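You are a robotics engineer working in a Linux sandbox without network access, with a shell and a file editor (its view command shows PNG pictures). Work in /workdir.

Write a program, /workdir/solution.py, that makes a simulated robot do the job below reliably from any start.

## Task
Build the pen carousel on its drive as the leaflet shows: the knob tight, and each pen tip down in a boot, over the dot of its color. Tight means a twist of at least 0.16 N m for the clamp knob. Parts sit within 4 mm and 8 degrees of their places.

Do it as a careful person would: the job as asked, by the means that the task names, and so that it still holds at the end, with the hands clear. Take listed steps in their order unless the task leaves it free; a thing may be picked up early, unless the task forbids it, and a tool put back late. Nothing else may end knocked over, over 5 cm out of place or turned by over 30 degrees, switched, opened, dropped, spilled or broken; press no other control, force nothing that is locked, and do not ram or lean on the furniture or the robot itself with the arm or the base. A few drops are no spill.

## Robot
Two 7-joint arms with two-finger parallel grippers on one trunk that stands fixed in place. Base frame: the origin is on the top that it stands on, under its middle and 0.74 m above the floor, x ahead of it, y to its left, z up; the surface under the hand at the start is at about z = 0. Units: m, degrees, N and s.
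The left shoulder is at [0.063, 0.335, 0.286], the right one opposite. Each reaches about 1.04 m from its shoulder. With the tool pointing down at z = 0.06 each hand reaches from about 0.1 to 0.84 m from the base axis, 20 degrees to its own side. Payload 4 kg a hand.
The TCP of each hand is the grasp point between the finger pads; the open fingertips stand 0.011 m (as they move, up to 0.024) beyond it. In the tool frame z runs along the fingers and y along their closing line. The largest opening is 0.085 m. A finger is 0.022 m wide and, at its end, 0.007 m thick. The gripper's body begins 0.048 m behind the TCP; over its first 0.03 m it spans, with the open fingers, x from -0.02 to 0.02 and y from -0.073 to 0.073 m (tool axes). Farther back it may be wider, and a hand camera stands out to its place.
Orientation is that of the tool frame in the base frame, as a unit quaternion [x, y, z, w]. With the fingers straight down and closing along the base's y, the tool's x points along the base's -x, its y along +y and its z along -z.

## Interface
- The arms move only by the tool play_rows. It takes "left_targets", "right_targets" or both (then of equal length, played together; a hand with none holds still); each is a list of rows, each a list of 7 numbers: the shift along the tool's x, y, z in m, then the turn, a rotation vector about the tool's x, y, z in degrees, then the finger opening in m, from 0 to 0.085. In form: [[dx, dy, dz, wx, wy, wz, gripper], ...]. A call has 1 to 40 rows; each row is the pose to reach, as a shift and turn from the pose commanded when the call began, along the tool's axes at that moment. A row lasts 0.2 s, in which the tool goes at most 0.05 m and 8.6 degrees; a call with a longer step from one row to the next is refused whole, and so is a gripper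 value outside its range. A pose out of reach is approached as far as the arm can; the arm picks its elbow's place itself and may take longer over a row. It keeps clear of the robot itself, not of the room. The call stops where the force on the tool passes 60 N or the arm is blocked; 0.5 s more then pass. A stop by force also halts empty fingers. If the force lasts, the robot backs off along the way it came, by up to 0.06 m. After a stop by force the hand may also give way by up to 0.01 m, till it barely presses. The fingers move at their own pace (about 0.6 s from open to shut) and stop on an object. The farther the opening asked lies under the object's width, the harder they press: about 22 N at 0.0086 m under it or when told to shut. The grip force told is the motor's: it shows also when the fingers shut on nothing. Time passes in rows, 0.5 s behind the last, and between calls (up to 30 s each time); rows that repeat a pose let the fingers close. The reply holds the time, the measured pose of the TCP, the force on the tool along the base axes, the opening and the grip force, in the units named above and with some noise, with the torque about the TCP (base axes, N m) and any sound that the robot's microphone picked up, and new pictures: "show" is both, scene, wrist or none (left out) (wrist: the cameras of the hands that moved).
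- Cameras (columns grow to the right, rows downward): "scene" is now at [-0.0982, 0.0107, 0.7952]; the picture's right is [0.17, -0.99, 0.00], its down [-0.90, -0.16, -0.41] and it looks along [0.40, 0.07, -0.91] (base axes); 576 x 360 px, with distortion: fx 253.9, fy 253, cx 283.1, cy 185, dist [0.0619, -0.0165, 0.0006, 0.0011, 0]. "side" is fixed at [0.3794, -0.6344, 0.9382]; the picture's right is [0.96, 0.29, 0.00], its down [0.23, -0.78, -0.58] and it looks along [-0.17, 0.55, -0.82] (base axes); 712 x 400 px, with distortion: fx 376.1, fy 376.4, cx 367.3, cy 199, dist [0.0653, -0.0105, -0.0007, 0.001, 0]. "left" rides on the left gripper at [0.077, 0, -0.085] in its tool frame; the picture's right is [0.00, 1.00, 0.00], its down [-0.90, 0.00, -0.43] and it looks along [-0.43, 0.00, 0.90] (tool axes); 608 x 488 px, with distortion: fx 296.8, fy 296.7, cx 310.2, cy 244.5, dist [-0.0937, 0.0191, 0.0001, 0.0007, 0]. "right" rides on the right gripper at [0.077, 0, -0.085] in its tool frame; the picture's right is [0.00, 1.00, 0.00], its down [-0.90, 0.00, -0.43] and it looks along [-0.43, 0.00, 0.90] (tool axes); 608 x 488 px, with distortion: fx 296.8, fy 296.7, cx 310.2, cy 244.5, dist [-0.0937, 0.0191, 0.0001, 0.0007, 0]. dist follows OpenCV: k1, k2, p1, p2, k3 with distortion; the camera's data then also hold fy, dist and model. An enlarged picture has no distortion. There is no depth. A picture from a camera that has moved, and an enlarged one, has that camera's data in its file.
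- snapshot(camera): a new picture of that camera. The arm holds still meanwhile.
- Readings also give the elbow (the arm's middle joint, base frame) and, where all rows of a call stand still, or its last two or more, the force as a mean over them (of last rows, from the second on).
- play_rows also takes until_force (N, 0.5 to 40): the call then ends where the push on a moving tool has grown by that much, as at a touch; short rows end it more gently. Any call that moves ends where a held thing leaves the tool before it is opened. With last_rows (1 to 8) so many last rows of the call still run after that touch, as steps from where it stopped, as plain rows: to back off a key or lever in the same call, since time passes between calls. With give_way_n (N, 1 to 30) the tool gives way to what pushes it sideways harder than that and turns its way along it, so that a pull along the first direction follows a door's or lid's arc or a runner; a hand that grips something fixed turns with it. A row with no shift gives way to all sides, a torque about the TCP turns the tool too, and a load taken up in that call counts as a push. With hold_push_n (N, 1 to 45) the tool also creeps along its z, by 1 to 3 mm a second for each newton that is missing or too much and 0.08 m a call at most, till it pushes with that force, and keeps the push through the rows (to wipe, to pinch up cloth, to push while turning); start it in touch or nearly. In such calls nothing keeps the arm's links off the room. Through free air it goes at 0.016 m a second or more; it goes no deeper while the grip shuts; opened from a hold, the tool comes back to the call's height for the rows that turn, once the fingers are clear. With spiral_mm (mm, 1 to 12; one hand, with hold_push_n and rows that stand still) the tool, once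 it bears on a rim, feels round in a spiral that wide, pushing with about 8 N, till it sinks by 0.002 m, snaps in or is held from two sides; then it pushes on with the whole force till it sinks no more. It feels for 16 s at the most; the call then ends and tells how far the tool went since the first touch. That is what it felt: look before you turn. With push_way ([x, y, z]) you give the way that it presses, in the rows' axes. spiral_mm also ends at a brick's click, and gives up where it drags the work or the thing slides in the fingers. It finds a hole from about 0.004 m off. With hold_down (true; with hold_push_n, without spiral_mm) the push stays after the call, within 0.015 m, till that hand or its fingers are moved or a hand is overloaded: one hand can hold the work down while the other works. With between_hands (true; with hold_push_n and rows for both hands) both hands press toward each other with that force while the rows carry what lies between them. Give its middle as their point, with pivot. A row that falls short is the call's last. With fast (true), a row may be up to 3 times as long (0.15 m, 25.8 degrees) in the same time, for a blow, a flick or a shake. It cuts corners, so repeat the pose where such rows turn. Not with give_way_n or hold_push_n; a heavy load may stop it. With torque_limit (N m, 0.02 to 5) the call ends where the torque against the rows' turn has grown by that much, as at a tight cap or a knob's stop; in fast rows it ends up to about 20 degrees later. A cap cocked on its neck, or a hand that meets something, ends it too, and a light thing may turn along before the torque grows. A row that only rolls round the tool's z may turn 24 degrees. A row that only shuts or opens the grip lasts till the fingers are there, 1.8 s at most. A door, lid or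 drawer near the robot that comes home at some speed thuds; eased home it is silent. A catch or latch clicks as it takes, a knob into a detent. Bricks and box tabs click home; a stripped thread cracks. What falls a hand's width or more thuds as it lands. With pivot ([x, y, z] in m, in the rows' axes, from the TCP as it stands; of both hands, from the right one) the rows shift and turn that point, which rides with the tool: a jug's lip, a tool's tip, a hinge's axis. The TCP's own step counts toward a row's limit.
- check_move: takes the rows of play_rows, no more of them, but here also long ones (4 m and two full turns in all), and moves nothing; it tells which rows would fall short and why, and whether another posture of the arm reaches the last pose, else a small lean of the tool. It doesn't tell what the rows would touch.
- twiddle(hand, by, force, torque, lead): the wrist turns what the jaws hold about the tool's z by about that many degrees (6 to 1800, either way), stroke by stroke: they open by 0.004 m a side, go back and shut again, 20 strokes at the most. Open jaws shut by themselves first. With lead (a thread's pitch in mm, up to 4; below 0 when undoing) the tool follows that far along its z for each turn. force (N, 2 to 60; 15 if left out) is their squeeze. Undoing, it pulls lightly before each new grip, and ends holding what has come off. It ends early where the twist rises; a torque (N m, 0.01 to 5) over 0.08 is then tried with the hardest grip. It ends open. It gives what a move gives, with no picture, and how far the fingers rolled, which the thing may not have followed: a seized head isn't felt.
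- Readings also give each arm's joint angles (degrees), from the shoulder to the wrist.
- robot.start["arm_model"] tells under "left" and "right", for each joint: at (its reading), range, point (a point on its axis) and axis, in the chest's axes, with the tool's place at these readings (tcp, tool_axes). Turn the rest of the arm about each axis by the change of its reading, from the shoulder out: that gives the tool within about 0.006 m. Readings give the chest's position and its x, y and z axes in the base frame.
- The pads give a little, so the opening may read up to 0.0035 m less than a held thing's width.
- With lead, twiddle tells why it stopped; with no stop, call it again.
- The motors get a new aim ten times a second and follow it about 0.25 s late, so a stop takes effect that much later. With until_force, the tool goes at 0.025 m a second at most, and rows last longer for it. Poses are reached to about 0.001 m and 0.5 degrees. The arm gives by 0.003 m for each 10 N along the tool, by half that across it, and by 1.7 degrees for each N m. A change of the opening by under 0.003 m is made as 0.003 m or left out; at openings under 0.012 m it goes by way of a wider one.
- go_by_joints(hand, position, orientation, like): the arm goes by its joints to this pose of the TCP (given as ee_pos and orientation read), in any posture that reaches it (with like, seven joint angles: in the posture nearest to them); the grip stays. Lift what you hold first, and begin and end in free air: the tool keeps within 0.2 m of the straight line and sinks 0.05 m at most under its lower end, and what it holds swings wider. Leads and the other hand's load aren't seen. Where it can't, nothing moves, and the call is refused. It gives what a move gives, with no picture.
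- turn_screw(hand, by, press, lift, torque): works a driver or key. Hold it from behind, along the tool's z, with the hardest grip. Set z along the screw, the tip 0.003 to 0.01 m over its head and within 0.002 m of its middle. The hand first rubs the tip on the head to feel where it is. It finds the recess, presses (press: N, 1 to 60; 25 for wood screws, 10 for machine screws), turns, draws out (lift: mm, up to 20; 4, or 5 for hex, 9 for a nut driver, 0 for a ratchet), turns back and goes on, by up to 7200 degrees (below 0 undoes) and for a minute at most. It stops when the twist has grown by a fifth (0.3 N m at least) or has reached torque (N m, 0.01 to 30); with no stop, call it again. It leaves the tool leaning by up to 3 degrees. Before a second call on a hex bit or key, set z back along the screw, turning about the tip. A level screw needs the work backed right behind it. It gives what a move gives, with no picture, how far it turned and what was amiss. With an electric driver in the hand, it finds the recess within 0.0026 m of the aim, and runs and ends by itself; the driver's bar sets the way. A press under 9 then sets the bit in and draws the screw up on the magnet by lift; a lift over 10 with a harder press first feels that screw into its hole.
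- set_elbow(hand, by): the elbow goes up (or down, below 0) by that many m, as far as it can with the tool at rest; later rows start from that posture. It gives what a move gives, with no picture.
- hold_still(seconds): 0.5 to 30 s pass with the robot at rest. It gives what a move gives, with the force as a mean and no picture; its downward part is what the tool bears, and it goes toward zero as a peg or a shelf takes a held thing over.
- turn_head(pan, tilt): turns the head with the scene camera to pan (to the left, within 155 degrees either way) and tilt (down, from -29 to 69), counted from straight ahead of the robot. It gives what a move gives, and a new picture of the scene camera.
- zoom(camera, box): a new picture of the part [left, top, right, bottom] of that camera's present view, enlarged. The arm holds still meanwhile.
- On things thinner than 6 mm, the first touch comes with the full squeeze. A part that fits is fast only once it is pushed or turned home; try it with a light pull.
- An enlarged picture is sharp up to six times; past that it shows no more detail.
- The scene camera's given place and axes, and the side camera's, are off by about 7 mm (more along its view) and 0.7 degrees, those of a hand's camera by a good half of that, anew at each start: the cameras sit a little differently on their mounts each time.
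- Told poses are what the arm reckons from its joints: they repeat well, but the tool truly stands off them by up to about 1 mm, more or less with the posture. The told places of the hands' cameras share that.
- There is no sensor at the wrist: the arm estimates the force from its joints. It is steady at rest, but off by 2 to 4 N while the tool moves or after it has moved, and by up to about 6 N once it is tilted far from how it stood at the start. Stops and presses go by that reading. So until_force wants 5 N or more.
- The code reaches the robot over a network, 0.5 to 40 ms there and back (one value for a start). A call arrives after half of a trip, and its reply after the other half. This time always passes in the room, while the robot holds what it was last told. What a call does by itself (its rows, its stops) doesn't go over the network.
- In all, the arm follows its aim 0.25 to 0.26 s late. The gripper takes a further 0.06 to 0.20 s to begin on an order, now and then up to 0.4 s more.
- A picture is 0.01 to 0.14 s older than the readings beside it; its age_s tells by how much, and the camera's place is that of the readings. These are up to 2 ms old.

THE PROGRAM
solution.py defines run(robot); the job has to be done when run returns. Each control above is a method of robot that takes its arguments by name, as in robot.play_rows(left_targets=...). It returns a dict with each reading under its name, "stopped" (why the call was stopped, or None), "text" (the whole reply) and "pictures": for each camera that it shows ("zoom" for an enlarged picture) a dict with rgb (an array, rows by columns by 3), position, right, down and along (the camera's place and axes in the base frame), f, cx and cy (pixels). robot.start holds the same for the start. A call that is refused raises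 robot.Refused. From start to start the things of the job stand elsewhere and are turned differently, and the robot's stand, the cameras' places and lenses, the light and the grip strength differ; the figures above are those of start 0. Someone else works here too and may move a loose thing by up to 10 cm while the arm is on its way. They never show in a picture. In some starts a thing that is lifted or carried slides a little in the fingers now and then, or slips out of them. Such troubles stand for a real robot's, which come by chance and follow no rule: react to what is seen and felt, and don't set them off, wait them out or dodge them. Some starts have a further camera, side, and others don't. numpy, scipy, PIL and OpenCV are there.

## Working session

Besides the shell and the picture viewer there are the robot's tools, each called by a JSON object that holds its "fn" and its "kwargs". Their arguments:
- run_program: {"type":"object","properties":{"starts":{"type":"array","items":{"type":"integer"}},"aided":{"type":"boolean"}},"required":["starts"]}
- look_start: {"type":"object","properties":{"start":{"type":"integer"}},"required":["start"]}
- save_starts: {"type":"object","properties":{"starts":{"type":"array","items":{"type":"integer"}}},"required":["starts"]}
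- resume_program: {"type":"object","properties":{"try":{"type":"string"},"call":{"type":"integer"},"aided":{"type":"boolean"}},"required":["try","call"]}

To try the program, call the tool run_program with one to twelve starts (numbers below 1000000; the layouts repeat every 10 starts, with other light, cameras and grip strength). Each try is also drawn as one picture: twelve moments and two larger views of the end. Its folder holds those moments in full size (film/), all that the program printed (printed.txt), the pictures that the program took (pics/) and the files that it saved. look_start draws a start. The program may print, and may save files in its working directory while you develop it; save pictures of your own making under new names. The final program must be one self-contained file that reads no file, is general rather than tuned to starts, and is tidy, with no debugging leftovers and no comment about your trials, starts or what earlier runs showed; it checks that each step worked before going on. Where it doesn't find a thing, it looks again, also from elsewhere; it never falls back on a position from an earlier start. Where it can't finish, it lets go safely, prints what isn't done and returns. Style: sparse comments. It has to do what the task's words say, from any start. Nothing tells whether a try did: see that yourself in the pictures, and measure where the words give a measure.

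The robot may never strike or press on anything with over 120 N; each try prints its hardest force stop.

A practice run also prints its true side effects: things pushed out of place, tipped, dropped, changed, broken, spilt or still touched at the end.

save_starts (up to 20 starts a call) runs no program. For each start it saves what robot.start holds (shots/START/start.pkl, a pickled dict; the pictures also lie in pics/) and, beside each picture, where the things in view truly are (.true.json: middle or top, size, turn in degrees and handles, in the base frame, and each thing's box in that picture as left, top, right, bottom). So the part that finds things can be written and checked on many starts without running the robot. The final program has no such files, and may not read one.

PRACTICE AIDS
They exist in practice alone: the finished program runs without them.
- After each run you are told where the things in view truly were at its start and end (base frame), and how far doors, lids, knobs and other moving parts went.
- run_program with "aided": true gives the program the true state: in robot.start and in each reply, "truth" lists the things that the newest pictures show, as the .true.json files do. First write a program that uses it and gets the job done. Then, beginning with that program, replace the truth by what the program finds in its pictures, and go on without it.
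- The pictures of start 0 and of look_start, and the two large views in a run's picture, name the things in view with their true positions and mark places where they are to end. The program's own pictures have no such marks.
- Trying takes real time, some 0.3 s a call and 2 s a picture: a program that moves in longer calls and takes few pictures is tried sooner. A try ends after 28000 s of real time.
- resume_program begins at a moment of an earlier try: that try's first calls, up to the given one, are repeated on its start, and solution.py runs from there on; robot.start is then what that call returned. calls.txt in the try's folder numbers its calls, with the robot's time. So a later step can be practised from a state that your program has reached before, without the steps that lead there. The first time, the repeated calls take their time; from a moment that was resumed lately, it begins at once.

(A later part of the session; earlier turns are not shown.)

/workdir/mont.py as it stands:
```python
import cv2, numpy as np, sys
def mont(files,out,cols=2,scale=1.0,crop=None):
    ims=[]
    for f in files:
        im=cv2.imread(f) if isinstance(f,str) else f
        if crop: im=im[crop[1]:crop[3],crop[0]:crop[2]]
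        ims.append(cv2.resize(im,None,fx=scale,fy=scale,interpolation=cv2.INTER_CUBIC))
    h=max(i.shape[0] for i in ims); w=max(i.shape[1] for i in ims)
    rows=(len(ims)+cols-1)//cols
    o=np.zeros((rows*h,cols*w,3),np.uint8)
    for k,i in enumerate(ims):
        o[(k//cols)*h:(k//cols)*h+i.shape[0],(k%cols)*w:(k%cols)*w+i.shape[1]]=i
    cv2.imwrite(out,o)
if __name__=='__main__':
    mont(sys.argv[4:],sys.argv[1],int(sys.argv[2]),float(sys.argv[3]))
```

View /workdir/v/a.png

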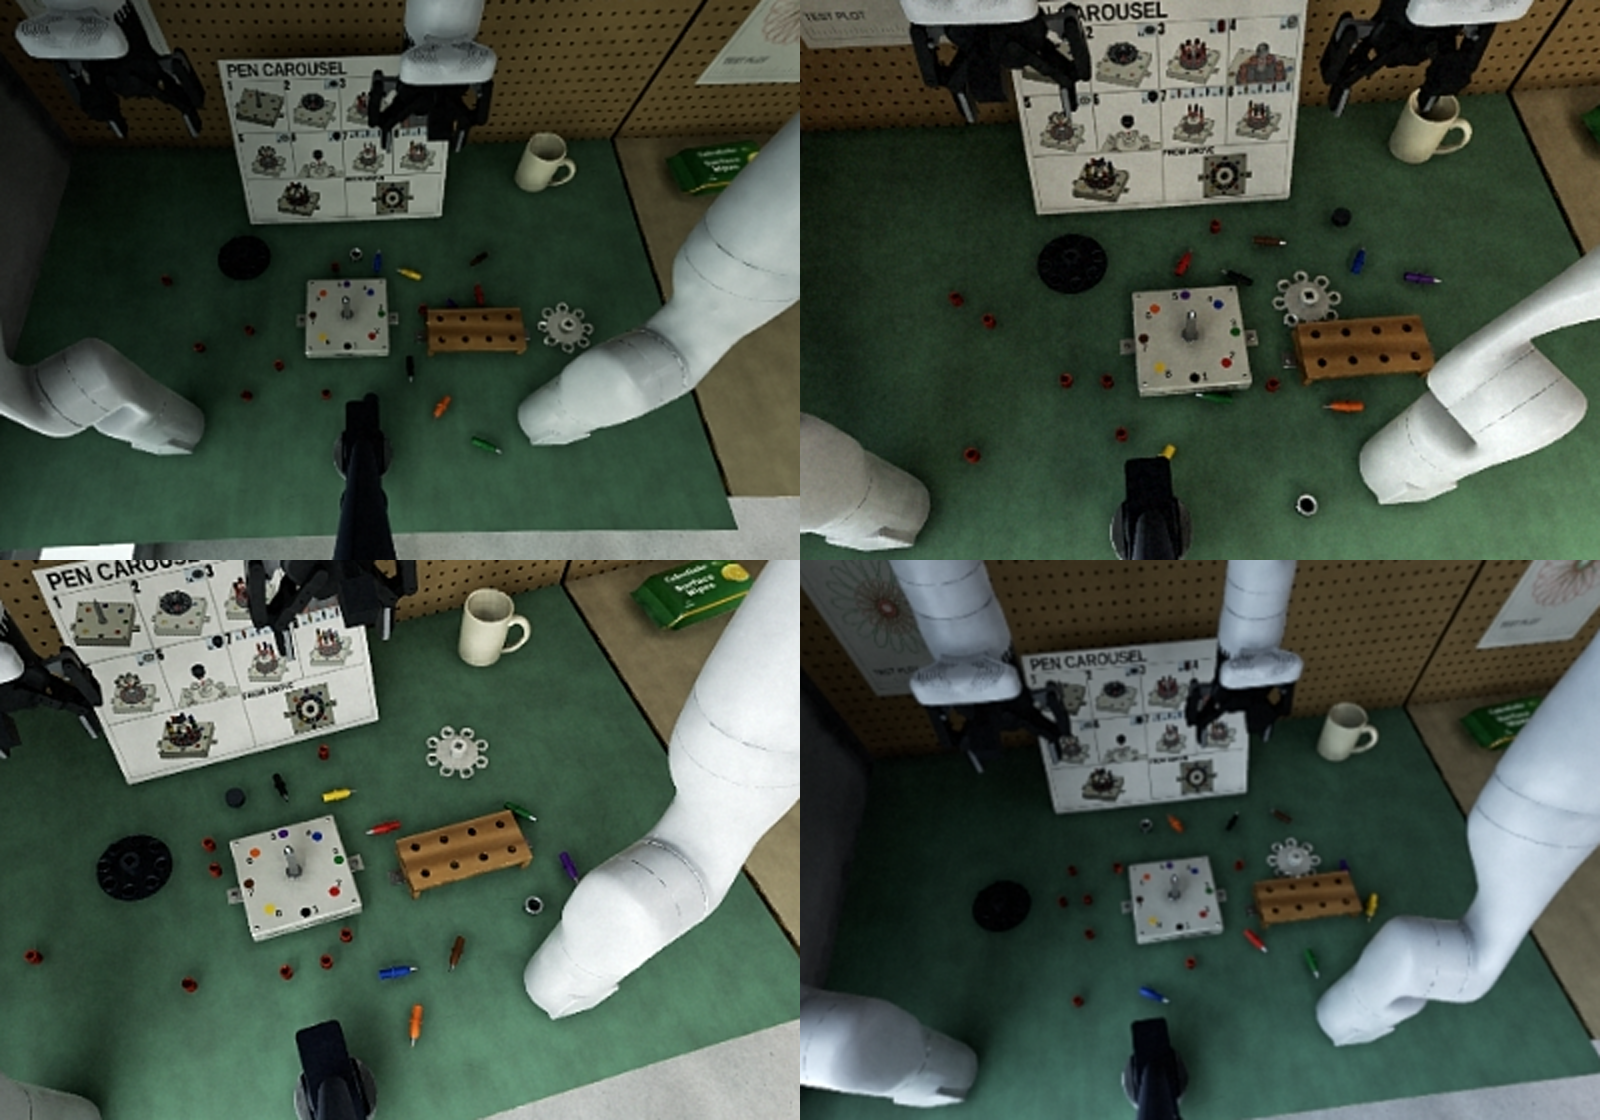

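View /workdir/v/b.png

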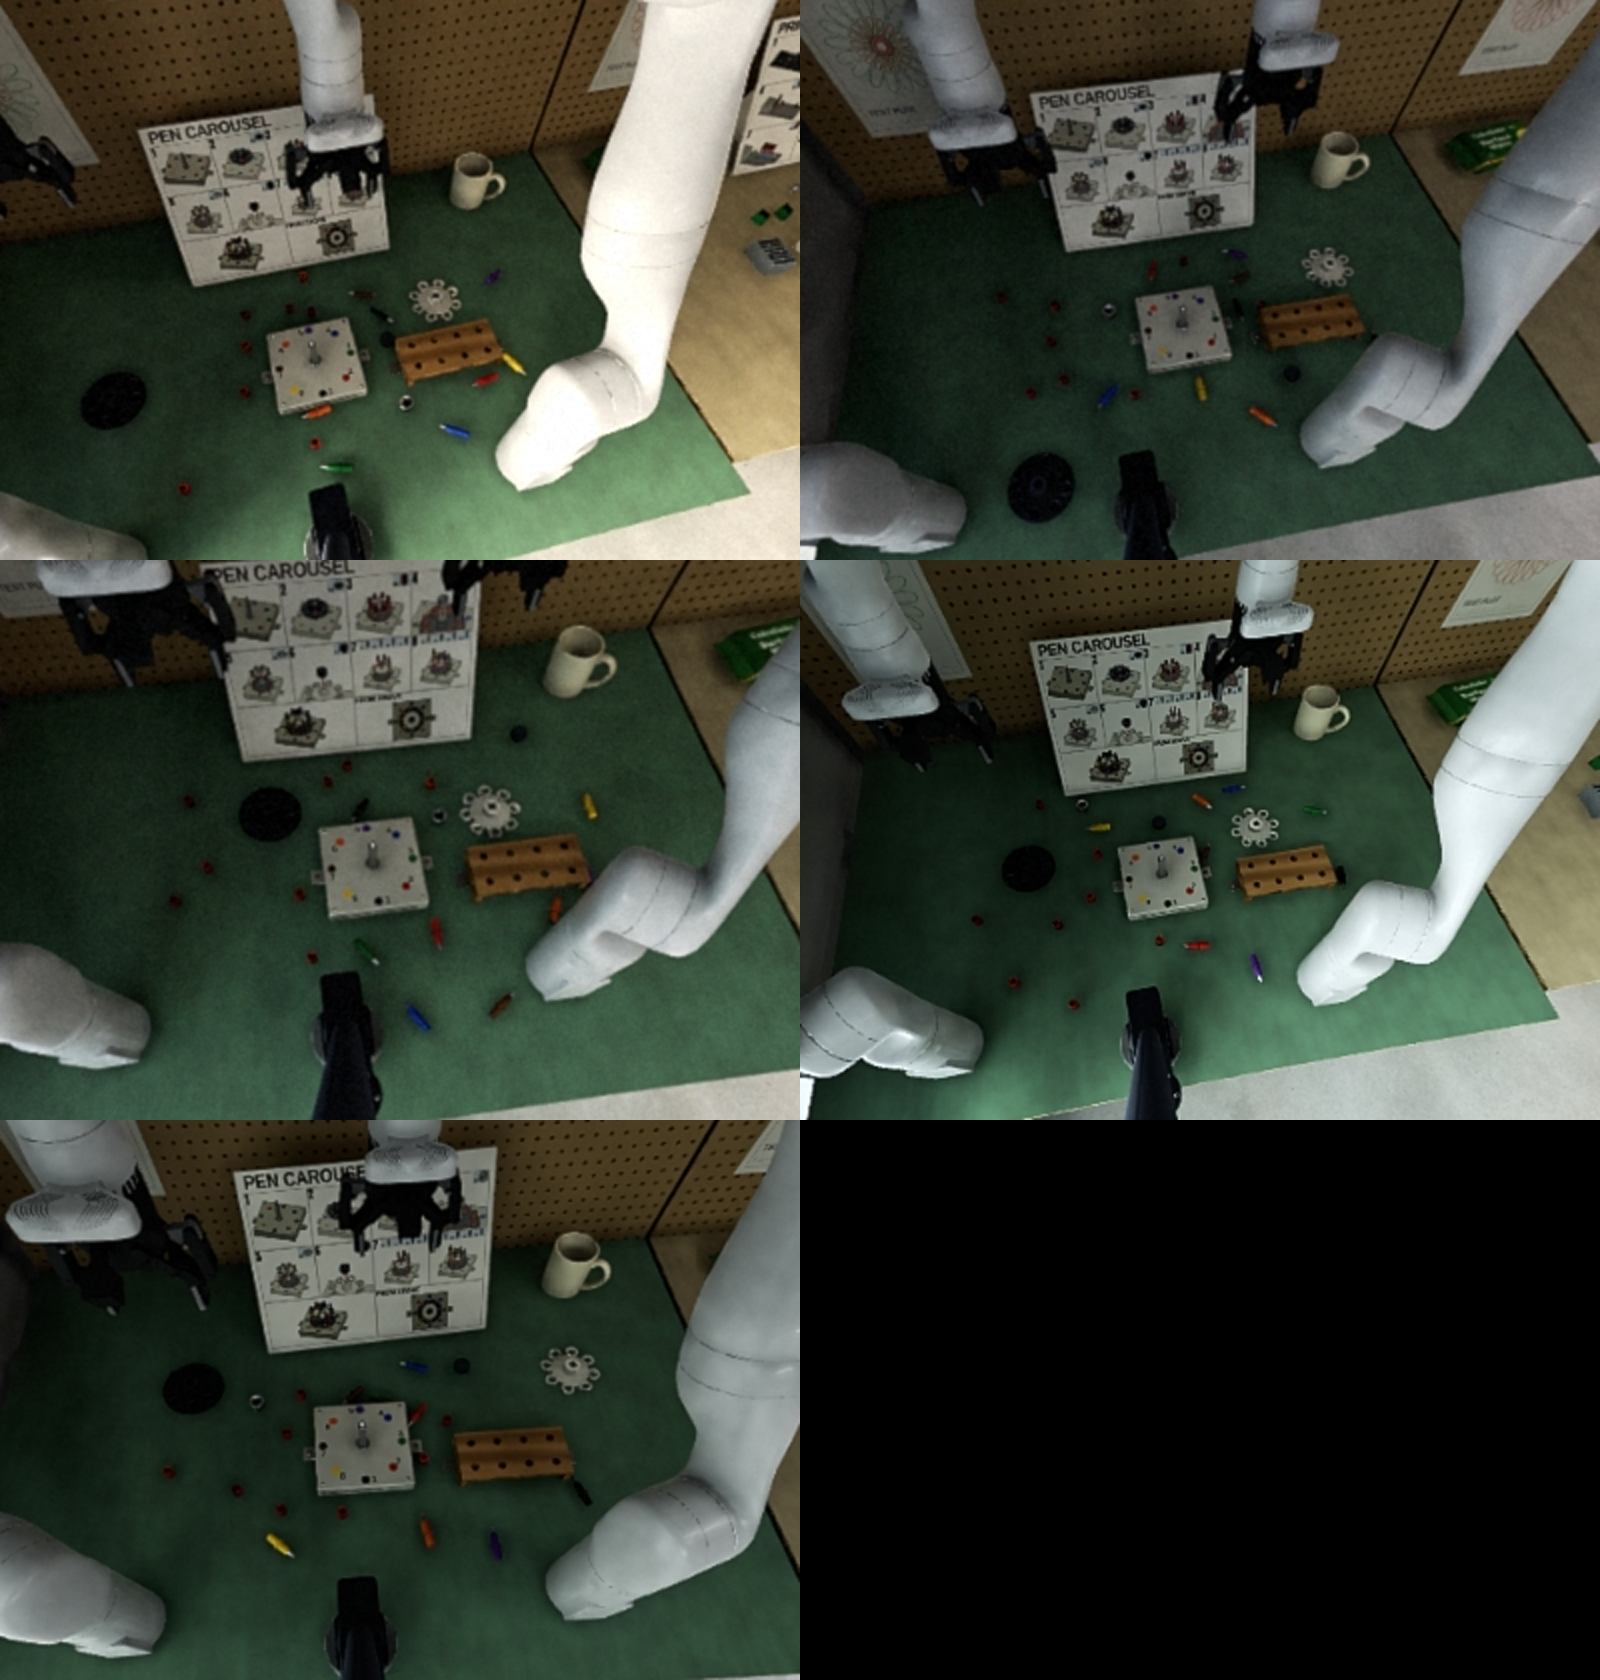

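```bash
cd /workdir && cat > base.py <<'E'
import numpy as np, cv2, math
from scipy.spatial.transform import Rotation as Rot

def Rz(a): return Rot.from_euler('z',a,degrees=True).as_matrix()
def Ry(a): return Rot.from_euler('y',a,degrees=True).as_matrix()
def Rx(a): return Rot.from_euler('x',a,degrees=True).as_matrix()
DOWN=np.diag([-1.,1,-1])
class Hand:
    def __init__(s,robot,name):
        s.r=robot; s.n=name; st=robot.start
        s.p=np.array(st[name+'_ee_pos'],float); s.R=Rot.from_quat(st[name+'_orientation']).as_matrix(); s.g=min(0.085,st[name+'_width']); s.last=st
    def rows(s,p,R,g=None,step=0.04,turn=8.0):
        g=s.g if g is None else g
        d=s.R.T@(np.array(p)-s.p); w=Rot.from_matrix(s.R.T@R).as_rotvec(degrees=True)
        n=max(1,int(math.ceil(np.linalg.norm(d)/step)),int(math.ceil(np.linalg.norm(w)/turn)))
        return [[*map(float,d*k/n),*map(float,w*k/n),g] for k in range(1,n+1)]
    def go(s,p,R=None,g=None,step=0.04,turn=8.0,hold=0,**kw):
        R=s.R if R is None else R
        rows=s.rows(p,R,g,step,turn); rows+= [rows[-1]]*hold
        o=s.r.play_rows(**{s.n+'_targets':rows},**kw)
        s.last=o
        if g is not None: s.g=g
        s.p=np.array(p,float); s.R=R
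        mp=np.array(o[s.n+'_ee_pos'])
        if o['stopped'] or np.linalg.norm(mp-s.p)>0.004:
            print('stopped',o['stopped'],mp,s.p,o['text'][:300])
            s.p=mp; s.R=Rot.from_quat(o[s.n+'_orientation']).as_matrix()
        return o
E
cat > t1.py <<'E'
def run(robot):
    L=Hand(robot,'left'); R=Hand(robot,'right')
    o=L.go([0.3,0.45,0.35],DOWN)
    print(o['text'])
    o=R.go([0.3,-0.4,0.35],DOWN)
    o=robot.turn_head(pan=0,tilt=42)
    print(o['text'])
    o=robot.zoom(camera='scene',box=[200,100,380,280])
    print(o['text'], {k:(v if k!='rgb' else v.shape) for k,v in o['pictures']['zoom'].items()})
    R.go([0.33,0.0,0.35],DOWN)
    o=R.go([0.38,0.0,0.25],Ry(-40)@DOWN,show='wrist')
    print(o['text'])
    for b in ([130,100,310,250],[300,100,480,250],[130,220,310,370],[300,220,480,370]):
        o=robot.zoom(camera='right',box=b)
        print({k:(v if k!='rgb' else v.shape) for k,v in o['pictures']['zoom'].items()})
E
cat base.py t1.py > solution.py
```

```text
(no output)
```

{"fn": "run_program", "kwargs": {"starts": [3], "aided": true}}

```text
start 3: the program ran to its end; ended at 13 s after 10 calls; force stops 0; side effects: none; picture: runs/003_start3/film.png
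truly, at the start (base frame, m): carousel wheel middle [0.405, 0.199, 0.012], turned 120.0 degrees; rubber boot middle [0.205, -0.071, 0.01], turned -69.0 degrees; rubber boot middle [0.301, 0.347, 0.01], turned 62.0 degrees; rubber boot middle [0.361, 0.085, 0.01], turned -155.0 degrees; rubber boot middle [0.199, 0.152, 0.01], turned 98.0 degrees; rubber boot middle [0.177, 0.023, 0.01], turned 50.0 degrees; rubber boot middle [0.522, -0.124, 0.01], turned 162.0 degrees; rubber boot middle [0.406, 0.086, 0.01], turned 79.0 degrees; rubber boot middle [0.175, -0.034, 0.01], turned 33.0 degrees; spacer sleeve middle [0.17, -0.339, 0.009], turned -120.0 degrees; pen guide middle [0.464, -0.334, 0.01], turned 136.0 degrees; black plotter pen middle [0.475, -0.042, 0.008], turned 96.0 degrees; red plotter pen middle [0.358, -0.173, 0.008], turned -1.0 degrees; green plotter pen middle [0.322, -0.387, 0.008], turned 129.0 degrees; blue plotter pen middle [0.134, -0.126, 0.008], turned 174.0 degrees; purple plotter pen middle [0.21, -0.416, 0.008], turned 90.0 degrees
truly, at the end (base frame, m): carousel wheel middle [0.405, 0.199, 0.012], turned 120.0 degrees; rubber boot middle [0.205, -0.071, 0.01], turned -69.0 degrees; rubber boot middle [0.301, 0.347, 0.01], turned 62.0 degrees; rubber boot middle [0.361, 0.085, 0.01], turned -155.0 degrees; rubber boot middle [0.199, 0.152, 0.01], turned 98.0 degrees; rubber boot middle [0.177, 0.023, 0.01], turned 50.0 degrees; rubber boot middle [0.522, -0.124, 0.01], turned 162.0 degrees; rubber boot middle [0.406, 0.086, 0.01], turned 79.0 degrees; rubber boot middle [0.175, -0.034, 0.01], turned 33.0 degrees; spacer sleeve middle [0.17, -0.339, 0.009], turned -120.0 degrees; pen guide middle [0.464, -0.334, 0.01], turned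 136.0 degrees; black plotter pen middle [0.475, -0.042, 0.008], turned 96.0 degrees; red plotter pen middle [0.358, -0.173, 0.008], turned -1.0 degrees; green plotter pen middle [0.322, -0.387, 0.008], turned 129.0 degrees; blue plotter pen middle [0.134, -0.126, 0.008], turned 174.0 degrees; purple plotter pen middle [0.21, -0.416, 0.008], turned 90.0 degrees
, 13.6, 84.6, 175.2]
right_elbow: [-0.0111, -0.4321, 0.6881]
the left upper arm leant on something, up to 10 N
chest position: [0.0, -0.0, 0.2857]
chest axes: [[1.0, 0.0, 0.0001], [0.0, 1.0, 0.0001], [-0.0001, -0.0001, 1.0]]
head pan, tilt: [-0.1, 41.9]
stops so far: 1
1.99 times; it has an f, cx and cy of its own {'position': array([-7.030e-02, -3.000e-04,  8.278e-01]), 'right': array([-1.8e-03, -1.0e+00, -1.0e-04]), 'down': array([-0.6681,  0.0013, -0.7441]), 'along': array([ 0.7441, -0.0013, -0.6681]), 'f': 598.2, 'cx': 274.5, 'cy': 169.3, 'age_s': 0.042, 'rgb': (358, 576, 3)}
clock: 12.9
left_ee_pos: [0.35, 0.34, 0.3229]
left_orientation: [0.003, 1.0, 0.003, 0.004]
left_ft_force: [-0.7, 0.8, -0.9]
left_ft_torque: [-0.16, -0.11, 0.08]
left_width: 0.0852
left_finger_force: 0.0
left_joint angles: [-74.4, 30.7, -107.5, 104.6, 29.8, 85.9, 142.5]
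left_elbow: [0.1029, 0.536, 0.6511]
right_ee_pos: [0.3793, -0.0001, 0.2507]
right_orientation: [0.001, 0.94, 0.0, 0.342]
right_ft_force: [0.1, 0.7, -3.5]
right_ft_torque: [0.09, -0.18, -0.22]
right_width: 0.0852
right_finger_force: 0.0
right_joint angles: [106.2, 18.7, 46.6, 116.1, 37.4, 37.4, 88.9]
right_elbow: [0.028, -0.194, 0.6831]
right joints allow a turn about the tool's z of: [200.0, -100.0]
the left upper arm leant on something, up to 13 N
chest position: [0.0, -0.0, 0.2857]
chest axes: [[1.0, 0.0, 0.0], [0.0, 1.0, 0.0001], [0.0, -0.0001, 1.0]]
head pan, tilt: [-0.1, 41.9]
stops so far: 1
{'position': array([0.2667, 0.0006, 0.2667]), 'right': array([7.0e-04, 1.0e+00, 1.7e-03]), 'down': array([ 0.4145, -0.0018,  0.91  ]), 'along': array([ 0.91  ,  0.    , -0.4145]), 'f': 909.4, 'cx': 596.9, 'cy': 468.9, 'age_s': 0.028, 'rgb': (486, 608, 3)}
{'position': array([0.2667, 0.0006, 0.2667]), 'right': array([8.0e-04, 1.0e+00, 1.8e-03]), 'down': array([ 0.4142, -0.002 ,  0.9102]), 'along': array([ 0.9102,  0.    , -0.4142]), 'f': 914.2, 'cx': 44.9, 'cy': 468.9, 'age_s': 0.025, 'rgb': (486, 608, 3)}
{'position': array([0.2668, 0.0006, 0.2667]), 'right': array([8.0e-04, 1.0e+00, 1.8e-03]), 'down': array([ 0.4141, -0.002 ,  0.9102]), 'along': array([ 9.102e-01, -1.000e-04, -4.141e-01]), 'f': 915.8, 'cx': 597.2, 'cy': 78.2, 'age_s': 0.045, 'rgb': (486, 608, 3)}
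{'position': array([0.2668, 0.0006, 0.2667]), 'right': array([9.0e-04, 1.0e+00, 1.7e-03]), 'down': array([ 0.414 , -0.002 ,  0.9102]), 'along': array([ 9.102e-01, -1.000e-04, -4.140e-01]), 'f': 921.2, 'cx': 44.2, 'cy': 78.4, 'age_s': 0.031, 'rgb': (486, 608, 3)}
```

```bash
cd /workdir; ls runs/003_start3 runs/003_start3/*; cat runs/003_start3/calls.txt | cut -c1-300; head -c 2500 runs/003_start3/printed.txt
```

```text
runs/003_start3/calls.txt
runs/003_start3/film.png
runs/003_start3/printed.txt
runs/003_start3/solution.py

runs/003_start3:
calls.txt
film
film.png
pics
printed.txt
solution.py

runs/003_start3/film:
00_0s.png
01_0s.png
02_6s.png
03_6s.png
04_6s.png
05_8s.png
06_8s.png
07_13s.png
08_13s.png
09_13s.png
10_13s.png
11_13s.png

runs/003_start3/pics:
000_left.json
000_left.png
000_right.json
000_right.png
000_scene.json
000_scene.png
000_side.json
000_side.png
004_scene.json
004_scene.png
005_zoom.json
005_zoom.png
007_right.json
007_right.png
009_zoom.json
009_zoom.png
010_zoom.json
010_zoom.png
011_zoom.json
011_zoom.png
012_zoom.json
012_zoom.png
1 3.6 s play_rows
2 6.3 s play_rows
3 7.6 s turn_head
4 7.6 s zoom
5 11.1 s play_rows
6 12.9 s play_rows
7 12.9 s zoom
8 12.9 s zoom
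9 12.9 s zoom
10 12.9 s zoom
stopped stopped in row 6 (left hand): the arm was blocked; the commanded pose is now the measured one [0.3499 0.3399 0.3231] [0.3  0.45 0.35] clock: 3.6
left_ee_pos: [0.3499, 0.3399, 0.3231]
left_orientation: [0.005, 1.0, 0.003, 0.005]
left_ft_force: [-0.8, 0.7, -0.8]
left_ft_torque: [-0.13, -0.12, 0.08]
left_width: 0.0852
left_finger_force: 0.1
left_joint angles: [-74.6, 30.7, -107.7, 104.7, 29.8, 85.9, 142.6]
left_elbow: [0.1031, 0.5359
clock: 3.6
left_ee_pos: [0.3499, 0.3399, 0.3231]
left_orientation: [0.005, 1.0, 0.003, 0.005]
left_ft_force: [-0.8, 0.7, -0.8]
left_ft_torque: [-0.13, -0.12, 0.08]
left_width: 0.0852
left_finger_force: 0.1
left_joint angles: [-74.6, 30.7, -107.7, 104.7, 29.8, 85.9, 142.6]
left_elbow: [0.1031, 0.5359, 0.651]
right_ee_pos: [0.3574, -0.1179, 0.3899]
right_orientation: [0.0, 1.0, 0.0, 0.0]
right_ft_force: [-1.3, -0.1, -0.7]
right_ft_torque: [0.07, -0.16, 0.03]
right_width: 0.0852
right_finger_force: 0.0
right_joint angles: [16.3, 8.1, -22.6, 83.2, 3.1, 89.4, 141.3]
right_elbow: [0.1158, -0.3201, 0.7029]
left joints allow a turn about the tool's z of: [70.0, -360.0]
the left upper arm leant on something, up to 26 N
chest position: [0.0, -0.0, 0.2857]
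chest axes: [[1.0, 0.0, -0.0001], [0.0, 1.0, 0.0001], [0.0001, -0.0001, 1.0]]
head pan, tilt: [-16.3, 65.0]
stops so far: 1
stopped in row 6 (left hand): the arm was blocked; the commanded pose is now the measured one
clock: 7.6
left_ee_pos: [0.3497, 0.3407, 0.3227]
left_orientation: [0.003, 1.0, 0.004, 0.004]
left_ft_force: [-0.7, 0.9, -1.0]
left_ft_torque: [-0.16, -0.12, 0.08]
left_width: 0.0852
left_finger_force: 0.0
left_joint angles: [-74.5, 30.7, -107.5, 104.6, 29.8, 85.9, 142.5]
left_elbow: [0.103, 0.5352, 0.6513]
right_ee_pos: [0.2999, -0.3995, 0.3504]
right_orientation: [0.0, 1.0, -0.001, 0.0]
right_ft_force: [-0.8, -0.9, -1.4]
right_ft_torque: [0.27, 0.1, -0.03]
right_width: 0.0852
right_finger_force: 0.1
right_joint angles: [51.5, -17.8, 49.4, 107.4, 13.6, 84.6, 175.2]
right_elbow: [-0.0111, -0.4321, 0.6881]
the left upper arm leant on something, up to 10 N
chest position: [0.0, -0.0, 0.2857]
chest axes: [[1.0, 0.0, 0.0001], [0.0, 1.0, 0.0001], [-0.0001, -0.0001, 1.0]]
head pan, tilt: [-0.1, 41.9]
stops so far: 1
1.99 times; it has an f, cx and cy of its own {'position': array([-7.030e-02, -3.000e-04,  8.278e-01]), 'right': array([-1.8e-03, -1.0e+00, -1.0e-04]), 'down': array([-0.6681,  0.0013, -0.7441]), 'along': array([ 0.7441, -0.0013, -0.6681]), 'f': 598.2, 'cx': 27
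```

View /workdir/runs/003_start3/film.png

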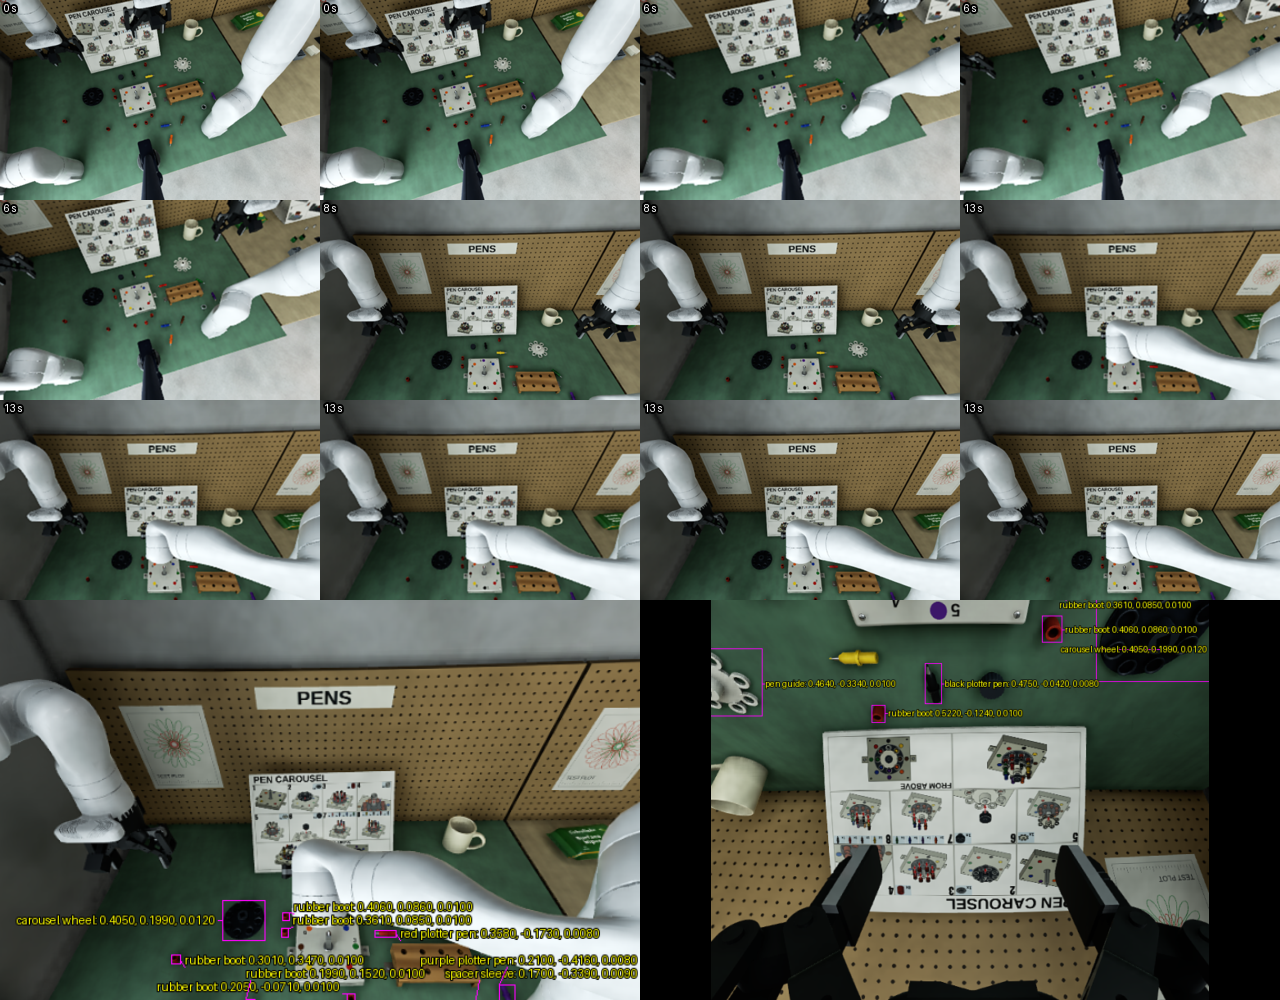

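```bash
cd /workdir && python3 -c "
from mont import mont
import cv2
r=lambda n:cv2.rotate(cv2.imread(f'runs/003_start3/pics/{n:03d}_zoom.png'),cv2.ROTATE_180)
mont([r(12),r(11),r(10),r(9)],'v/a.png',2,1.3)
"
```

```text
(no output)
```

View /workdir/v/a.png

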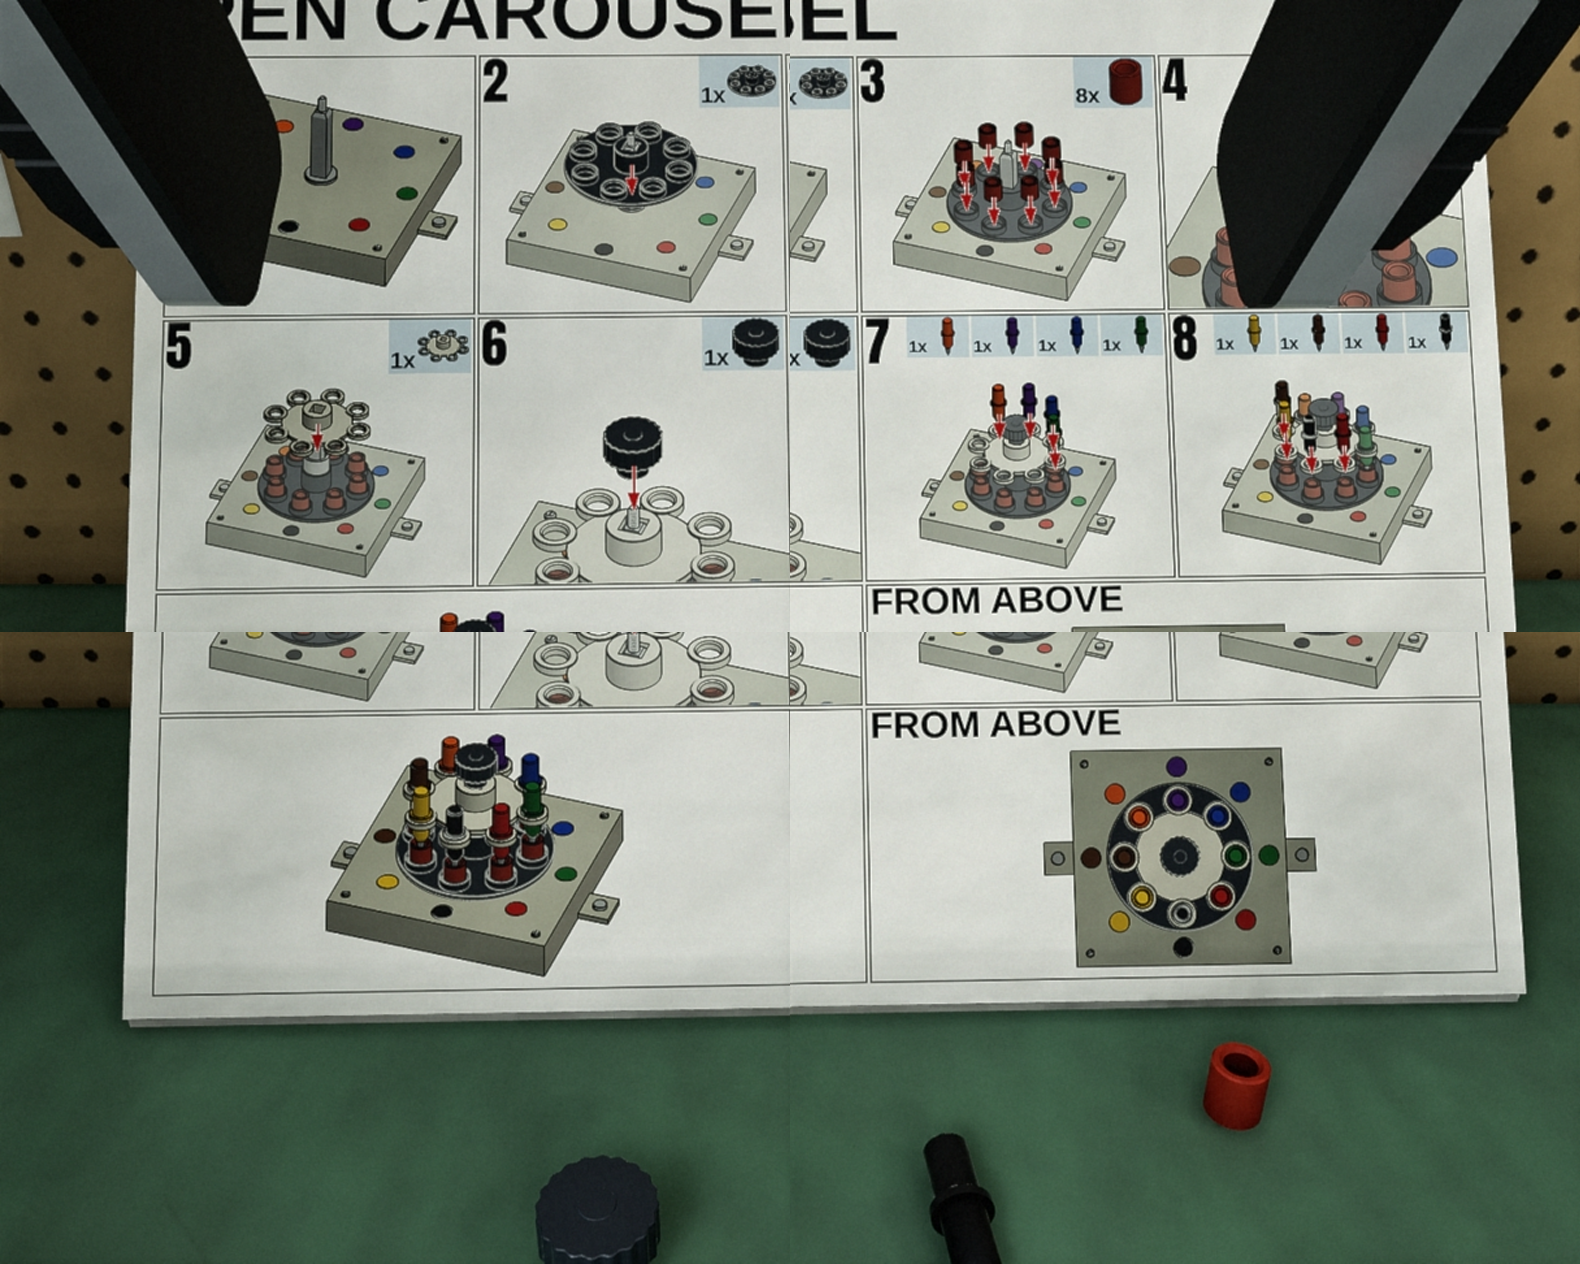

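```bash
cd /workdir
cat > base.py <<'E'
import numpy as np, cv2, math, pickle
from scipy.spatial.transform import Rotation as Rot
np.set_printoptions(precision=4,suppress=True,linewidth=200)
def Rz(a): return Rot.from_euler('z',a,degrees=True).as_matrix()
def Ry(a): return Rot.from_euler('y',a,degrees=True).as_matrix()
def Rx(a): return Rot.from_euler('x',a,degrees=True).as_matrix()
def ori(az,tilt=0,roll=0): return Rz(az)@Ry(tilt)@Rx(roll)@np.diag([1.,-1,-1])
CAM=np.array([0.077,0,-0.085]); ALONG=np.array([-0.43,0,0.9028])
LOG=[]
class Hand:
    def __init__(s,robot,name):
        s.r=robot; s.n=name; s.read(robot.start); s.g=min(0.085,robot.start[name+'_width'])
    def read(s,o):
        s.o=o; s.p=np.array(o[s.n+'_ee_pos'],float); s.R=Rot.from_quat(o[s.n+'_orientation']).as_matrix(); s.q=np.array(o[s.n+'_joint angles']); s.e=np.array(o[s.n+'_elbow'])
        return o
    def rows(s,p,R,g=None,step=0.04,turn=8.0):
        g=s.g if g is None else g
        d=s.R.T@(np.array(p)-s.p); w=Rot.from_matrix(s.R.T@R).as_rotvec(degrees=True)
        n=max(1,int(math.ceil(np.linalg.norm(d)/step)),int(math.ceil(np.linalg.norm(w)/turn)))
        return [[*map(float,d*k/n),*map(float,w*k/n),g] for k in range(1,n+1)]
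    def go(s,p,R=None,g=None,step=0.04,turn=8.0,hold=0,**kw):
        R=s.R if R is None else R
        rows=s.rows(p,R,g,step,turn); rows+= [rows[-1]]*hold
        t=s.o['clock']
        o=s.read(s.r.play_rows(**{s.n+'_targets':rows},**kw))
        if g is not None: s.g=g
        s.say(p,R,len(rows),t)
        return o
    def say(s,p,R,n,t):
        o=s.o
        extra=[l for l in o['text'].split('\n') if not l.startswith(('clock','left_','right_','chest','head'))]
        print(s.n,'rows',n,'dt %.1f'%(o['clock']-t),'p',s.p,'err mm',np.round((s.p-p)*1e3,1),'deg',np.round(Rot.from_matrix(s.R@R.T).as_rotvec(degrees=True),2),'q',s.q,'el',s.e,'F',o[s.n+'_ft_force'],'w',o[s.n+'_width'],o[s.n+'_finger_force'],extra)
    def joints(s,p,R,like=None):
        t=s.o['clock']
        kw={} if like is None else {'like':[float(x) for x in like]}
        s.read(s.r.go_by_joints(hand=s.n,position=[float(x) for x in p],orientation=[float(x) for x in Rot.from_matrix(R).as_quat()],**kw))
        s.say(p,R,0,t)
    def look(s,t,R,dist,up=0.0):
        d=R@(Ry(up)@ALONG)
        return s.go(np.array(t)-d*dist-R@CAM,R)
    def zoom(s,t,half,tag=''):
        c=s.p+s.R@CAM; al=s.R@ALONG; rt=s.R[:,1]; dn=np.cross(al,rt); v=np.array(t)-c
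        z=v@al; u=310.2+296.8*(v@rt)/z; w=244.5+296.8*(v@dn)/z; h=296.8*half/z
        box=[int(max(0,u-h*1.246)),int(max(0,w-h)),int(min(608,u+h*1.246)),int(min(488,w+h))]
        o=s.read(s.r.zoom(camera=s.n,box=box)); LOG.append((tag,s.n,s.p,s.R,o['pictures']['zoom'],o.get('truth')))
        return o
    def snap(s,tag=''):
        o=s.read(s.r.snapshot(camera=s.n)); LOG.append((tag,s.n,s.p,s.R,o['pictures'][s.n],o.get('truth')))
def dump(): pickle.dump(LOG,open('log.pkl','wb'))
E
cat > t1.py <<'E'
def run(robot):
    L=Hand(robot,'left'); R=Hand(robot,'right')
    print(L.q,L.e)
    L.go([0.38,0.25,0.35],ori(90))
    L.go([0.35,0.33,0.40],ori(0))
    D=np.array([0.33,-0.04,0.03])
    for az,tilt,dist in ((150,0,0.25),(100,0,0.25),(45,0,0.25),(45,0,0.38),(45,-25,0.27),(-20,0,0.25),(-80,0,0.25),(-120,-25,0.27),(-120,20,0.27)):
        R.look(D,ori(az,tilt),dist,up=12); R.zoom(D,0.10,'drive')
    R.snap()
    R.look(D+[0,0,0.04],ori(-100,35),0.25,up=12); R.zoom(D+[0,0,0.04],0.045,'spindle')
    R.look(D+[0,0,0.04],ori(-100,-35),0.2,up=12); R.zoom(D+[0,0,0.04],0.03,'spindle')
    for name,t,h in (('guide',[0.464,-0.334,0.01],0.06),('ypen',[0.435,-0.145,0.008],0.035),('knob',[0.47,0.03,0.012],0.03),('boot',[0.177,0.023,0.01],0.025),('rack',[0.29,-0.27,0.04],0.10)):
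        t=np.array(t)
        az={'boot':-20}.get(name,-100)
        R.go(R.p*[1,1,0]+[0,0,0.2])
        R.go(t*[1,1,0]+[0,0,0.2],ori(az,0))
        R.look(t,ori(az,-37),0.2,up=12); R.zoom(t,h,name)
        if name in('guide','knob','ypen'):
            R.look(t,ori(az,20),0.26,up=12); R.zoom(t,h,name)
    dump()
E
cat base.py t1.py > solution.py
```

```text
(no output)
```

{"fn": "run_program", "kwargs": {"starts": [3]}}

```text
start 3: the program crashed; ended at 6 s after 4 calls; force stops 0; side effects: none; picture: runs/004_start3/film.png
truly, at the start (base frame, m): carousel wheel middle [0.405, 0.199, 0.012], turned 120.0 degrees; rubber boot middle [0.205, -0.071, 0.01], turned -69.0 degrees; rubber boot middle [0.301, 0.347, 0.01], turned 62.0 degrees; rubber boot middle [0.361, 0.085, 0.01], turned -155.0 degrees; rubber boot middle [0.199, 0.152, 0.01], turned 98.0 degrees; rubber boot middle [0.177, 0.023, 0.01], turned 50.0 degrees; rubber boot middle [0.522, -0.124, 0.01], turned 162.0 degrees; rubber boot middle [0.406, 0.086, 0.01], turned 79.0 degrees; rubber boot middle [0.175, -0.034, 0.01], turned 33.0 degrees; spacer sleeve middle [0.17, -0.339, 0.009], turned -120.0 degrees; pen guide middle [0.464, -0.334, 0.01], turned 136.0 degrees; black plotter pen middle [0.475, -0.042, 0.008], turned 96.0 degrees; red plotter pen middle [0.358, -0.173, 0.008], turned -1.0 degrees; green plotter pen middle [0.322, -0.387, 0.008], turned 129.0 degrees; blue plotter pen middle [0.134, -0.126, 0.008], turned 174.0 degrees; purple plotter pen middle [0.21, -0.416, 0.008], turned 90.0 degrees
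truly, at the end (base frame, m): carousel wheel middle [0.405, 0.199, 0.012], turned 120.0 degrees; rubber boot middle [0.205, -0.071, 0.01], turned -69.0 degrees; rubber boot middle [0.301, 0.347, 0.01], turned 62.0 degrees; rubber boot middle [0.361, 0.085, 0.01], turned -155.0 degrees; rubber boot middle [0.199, 0.152, 0.01], turned 98.0 degrees; rubber boot middle [0.177, 0.023, 0.01], turned 50.0 degrees; rubber boot middle [0.522, -0.124, 0.01], turned 162.0 degrees; rubber boot middle [0.406, 0.086, 0.01], turned 79.0 degrees; rubber boot middle [0.175, -0.034, 0.01], turned 33.0 degrees; spacer sleeve middle [0.17, -0.339, 0.009], turned -120.0 degrees; pen guide middle [0.464, -0.334, 0.01], turned 136.0 degrees; black plotter pen middle [0.475, -0.042, 0.008], turned 96.0 degrees; red plotter pen middle [0.358, -0.173, 0.008], turned -1.0 degrees; green plotter pen middle [0.322, -0.387, 0.008], turned 129.0 degrees; blue plotter pen middle [0.134, -0.126, 0.008], turned 174.0 degrees; purple plotter pen middle [0.21, -0.416, 0.008], turned 90.0 degrees
[ -1.1  14.  -27.8  96.6   6.9  71.1 151.8] [0.1591 0.338  0.6949]
left rows 12 dt 3.3 p [0.3832 0.2441 0.3429] err mm [ 3.2 -5.9 -7.1] deg [-0.08  0.08  8.6 ] q [ -29.4   59.7 -126.3   95.2   51.7  117.5  175.7] el [0.3671 0.5209 0.502 ] F [-1.1, 0.7, -1.4] w 0.0852 0.1 ['left hand out of reach, approached as far as the arm can: row 12 (row 12: joint 6, 7 at its end (1 is at the shoulder); short by 0.01 m and 9.0 degrees)', "left joints allow a turn about the tool's z of: [0.0, -360.0]"]
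left rows 13 dt 0.7 p [0.3818 0.2433 0.3429] err mm [ 31.8 -86.7 -57.1] deg [ 0.13  0.13 98.6 ] q [ -29.3   59.5 -126.2   95.3   51.5  117.4  175.5] el [0.366  0.5202 0.5043] F [-0.7, 1.4, -1.6] w 0.0852 0.1 ['left hand out of reach, approached as far as the arm can: row 1 (row 1: joint 6, 7 at its end (1 is at the shoulder); short by 0.008 m and 7.0 degrees)', "left joints allow a turn about the tool's z of: [0.0, -360.0]"]
right rows 6 dt 5.8 p [ 0.3454 -0.0497  0.1875] err mm [-0.9 -0.3 -0.6] deg [ 0.    0.   -0.02] q [ 29.4  21.7 -20.1 105.    9.   54.8  96.6] el [ 0.197  -0.26    0.6769] F [-0.1, -0.2, -0.2] w 0.0852 0.2 ["right joints allow a turn about the tool's z of: [350.0, -140.0]"]
Traceback (most recent call last):
  File "solution.py", line 57, in run
    R.look(D,ori(az,tilt),dist,up=12); R.zoom(D,0.10,'drive')
                                       ~~~~~~^^^^^^^^^^^^^^^^
  File "solution.py", line 45, in zoom
    o=s.read(s.r.zoom(camera=s.n,box=box)); LOG.append((tag,s.n,s.p,s.R,o['pictures']['zoom'],o.get('truth')))
  File "solution.py", line 14, in read
    s.o=o; s.p=np.array(o[s.n+'_ee_pos'],float); s.R=Rot.from_quat(o[s.n+'_orientation']).as_matrix(); s.q=np.array(o[s.n+'_joint angles']); s.e=np.array(o[s.n+'_elbow'])
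                        ~^^^^^^^^^^^^^^^
KeyError: 'right_ee_pos'
```

```bash
cd /workdir && sed -i 's/o=s.read(s.r.zoom(camera=s.n,box=box))/o=s.r.zoom(camera=s.n,box=box)/; s/o=s.read(s.r.snapshot(camera=s.n));/o=s.r.snapshot(camera=s.n); print(list(o));/' base.py && sed -i 's/ori(90))/ori(270))/' t1.py && cat base.py t1.py > solution.py
```

```text
(no output)
```

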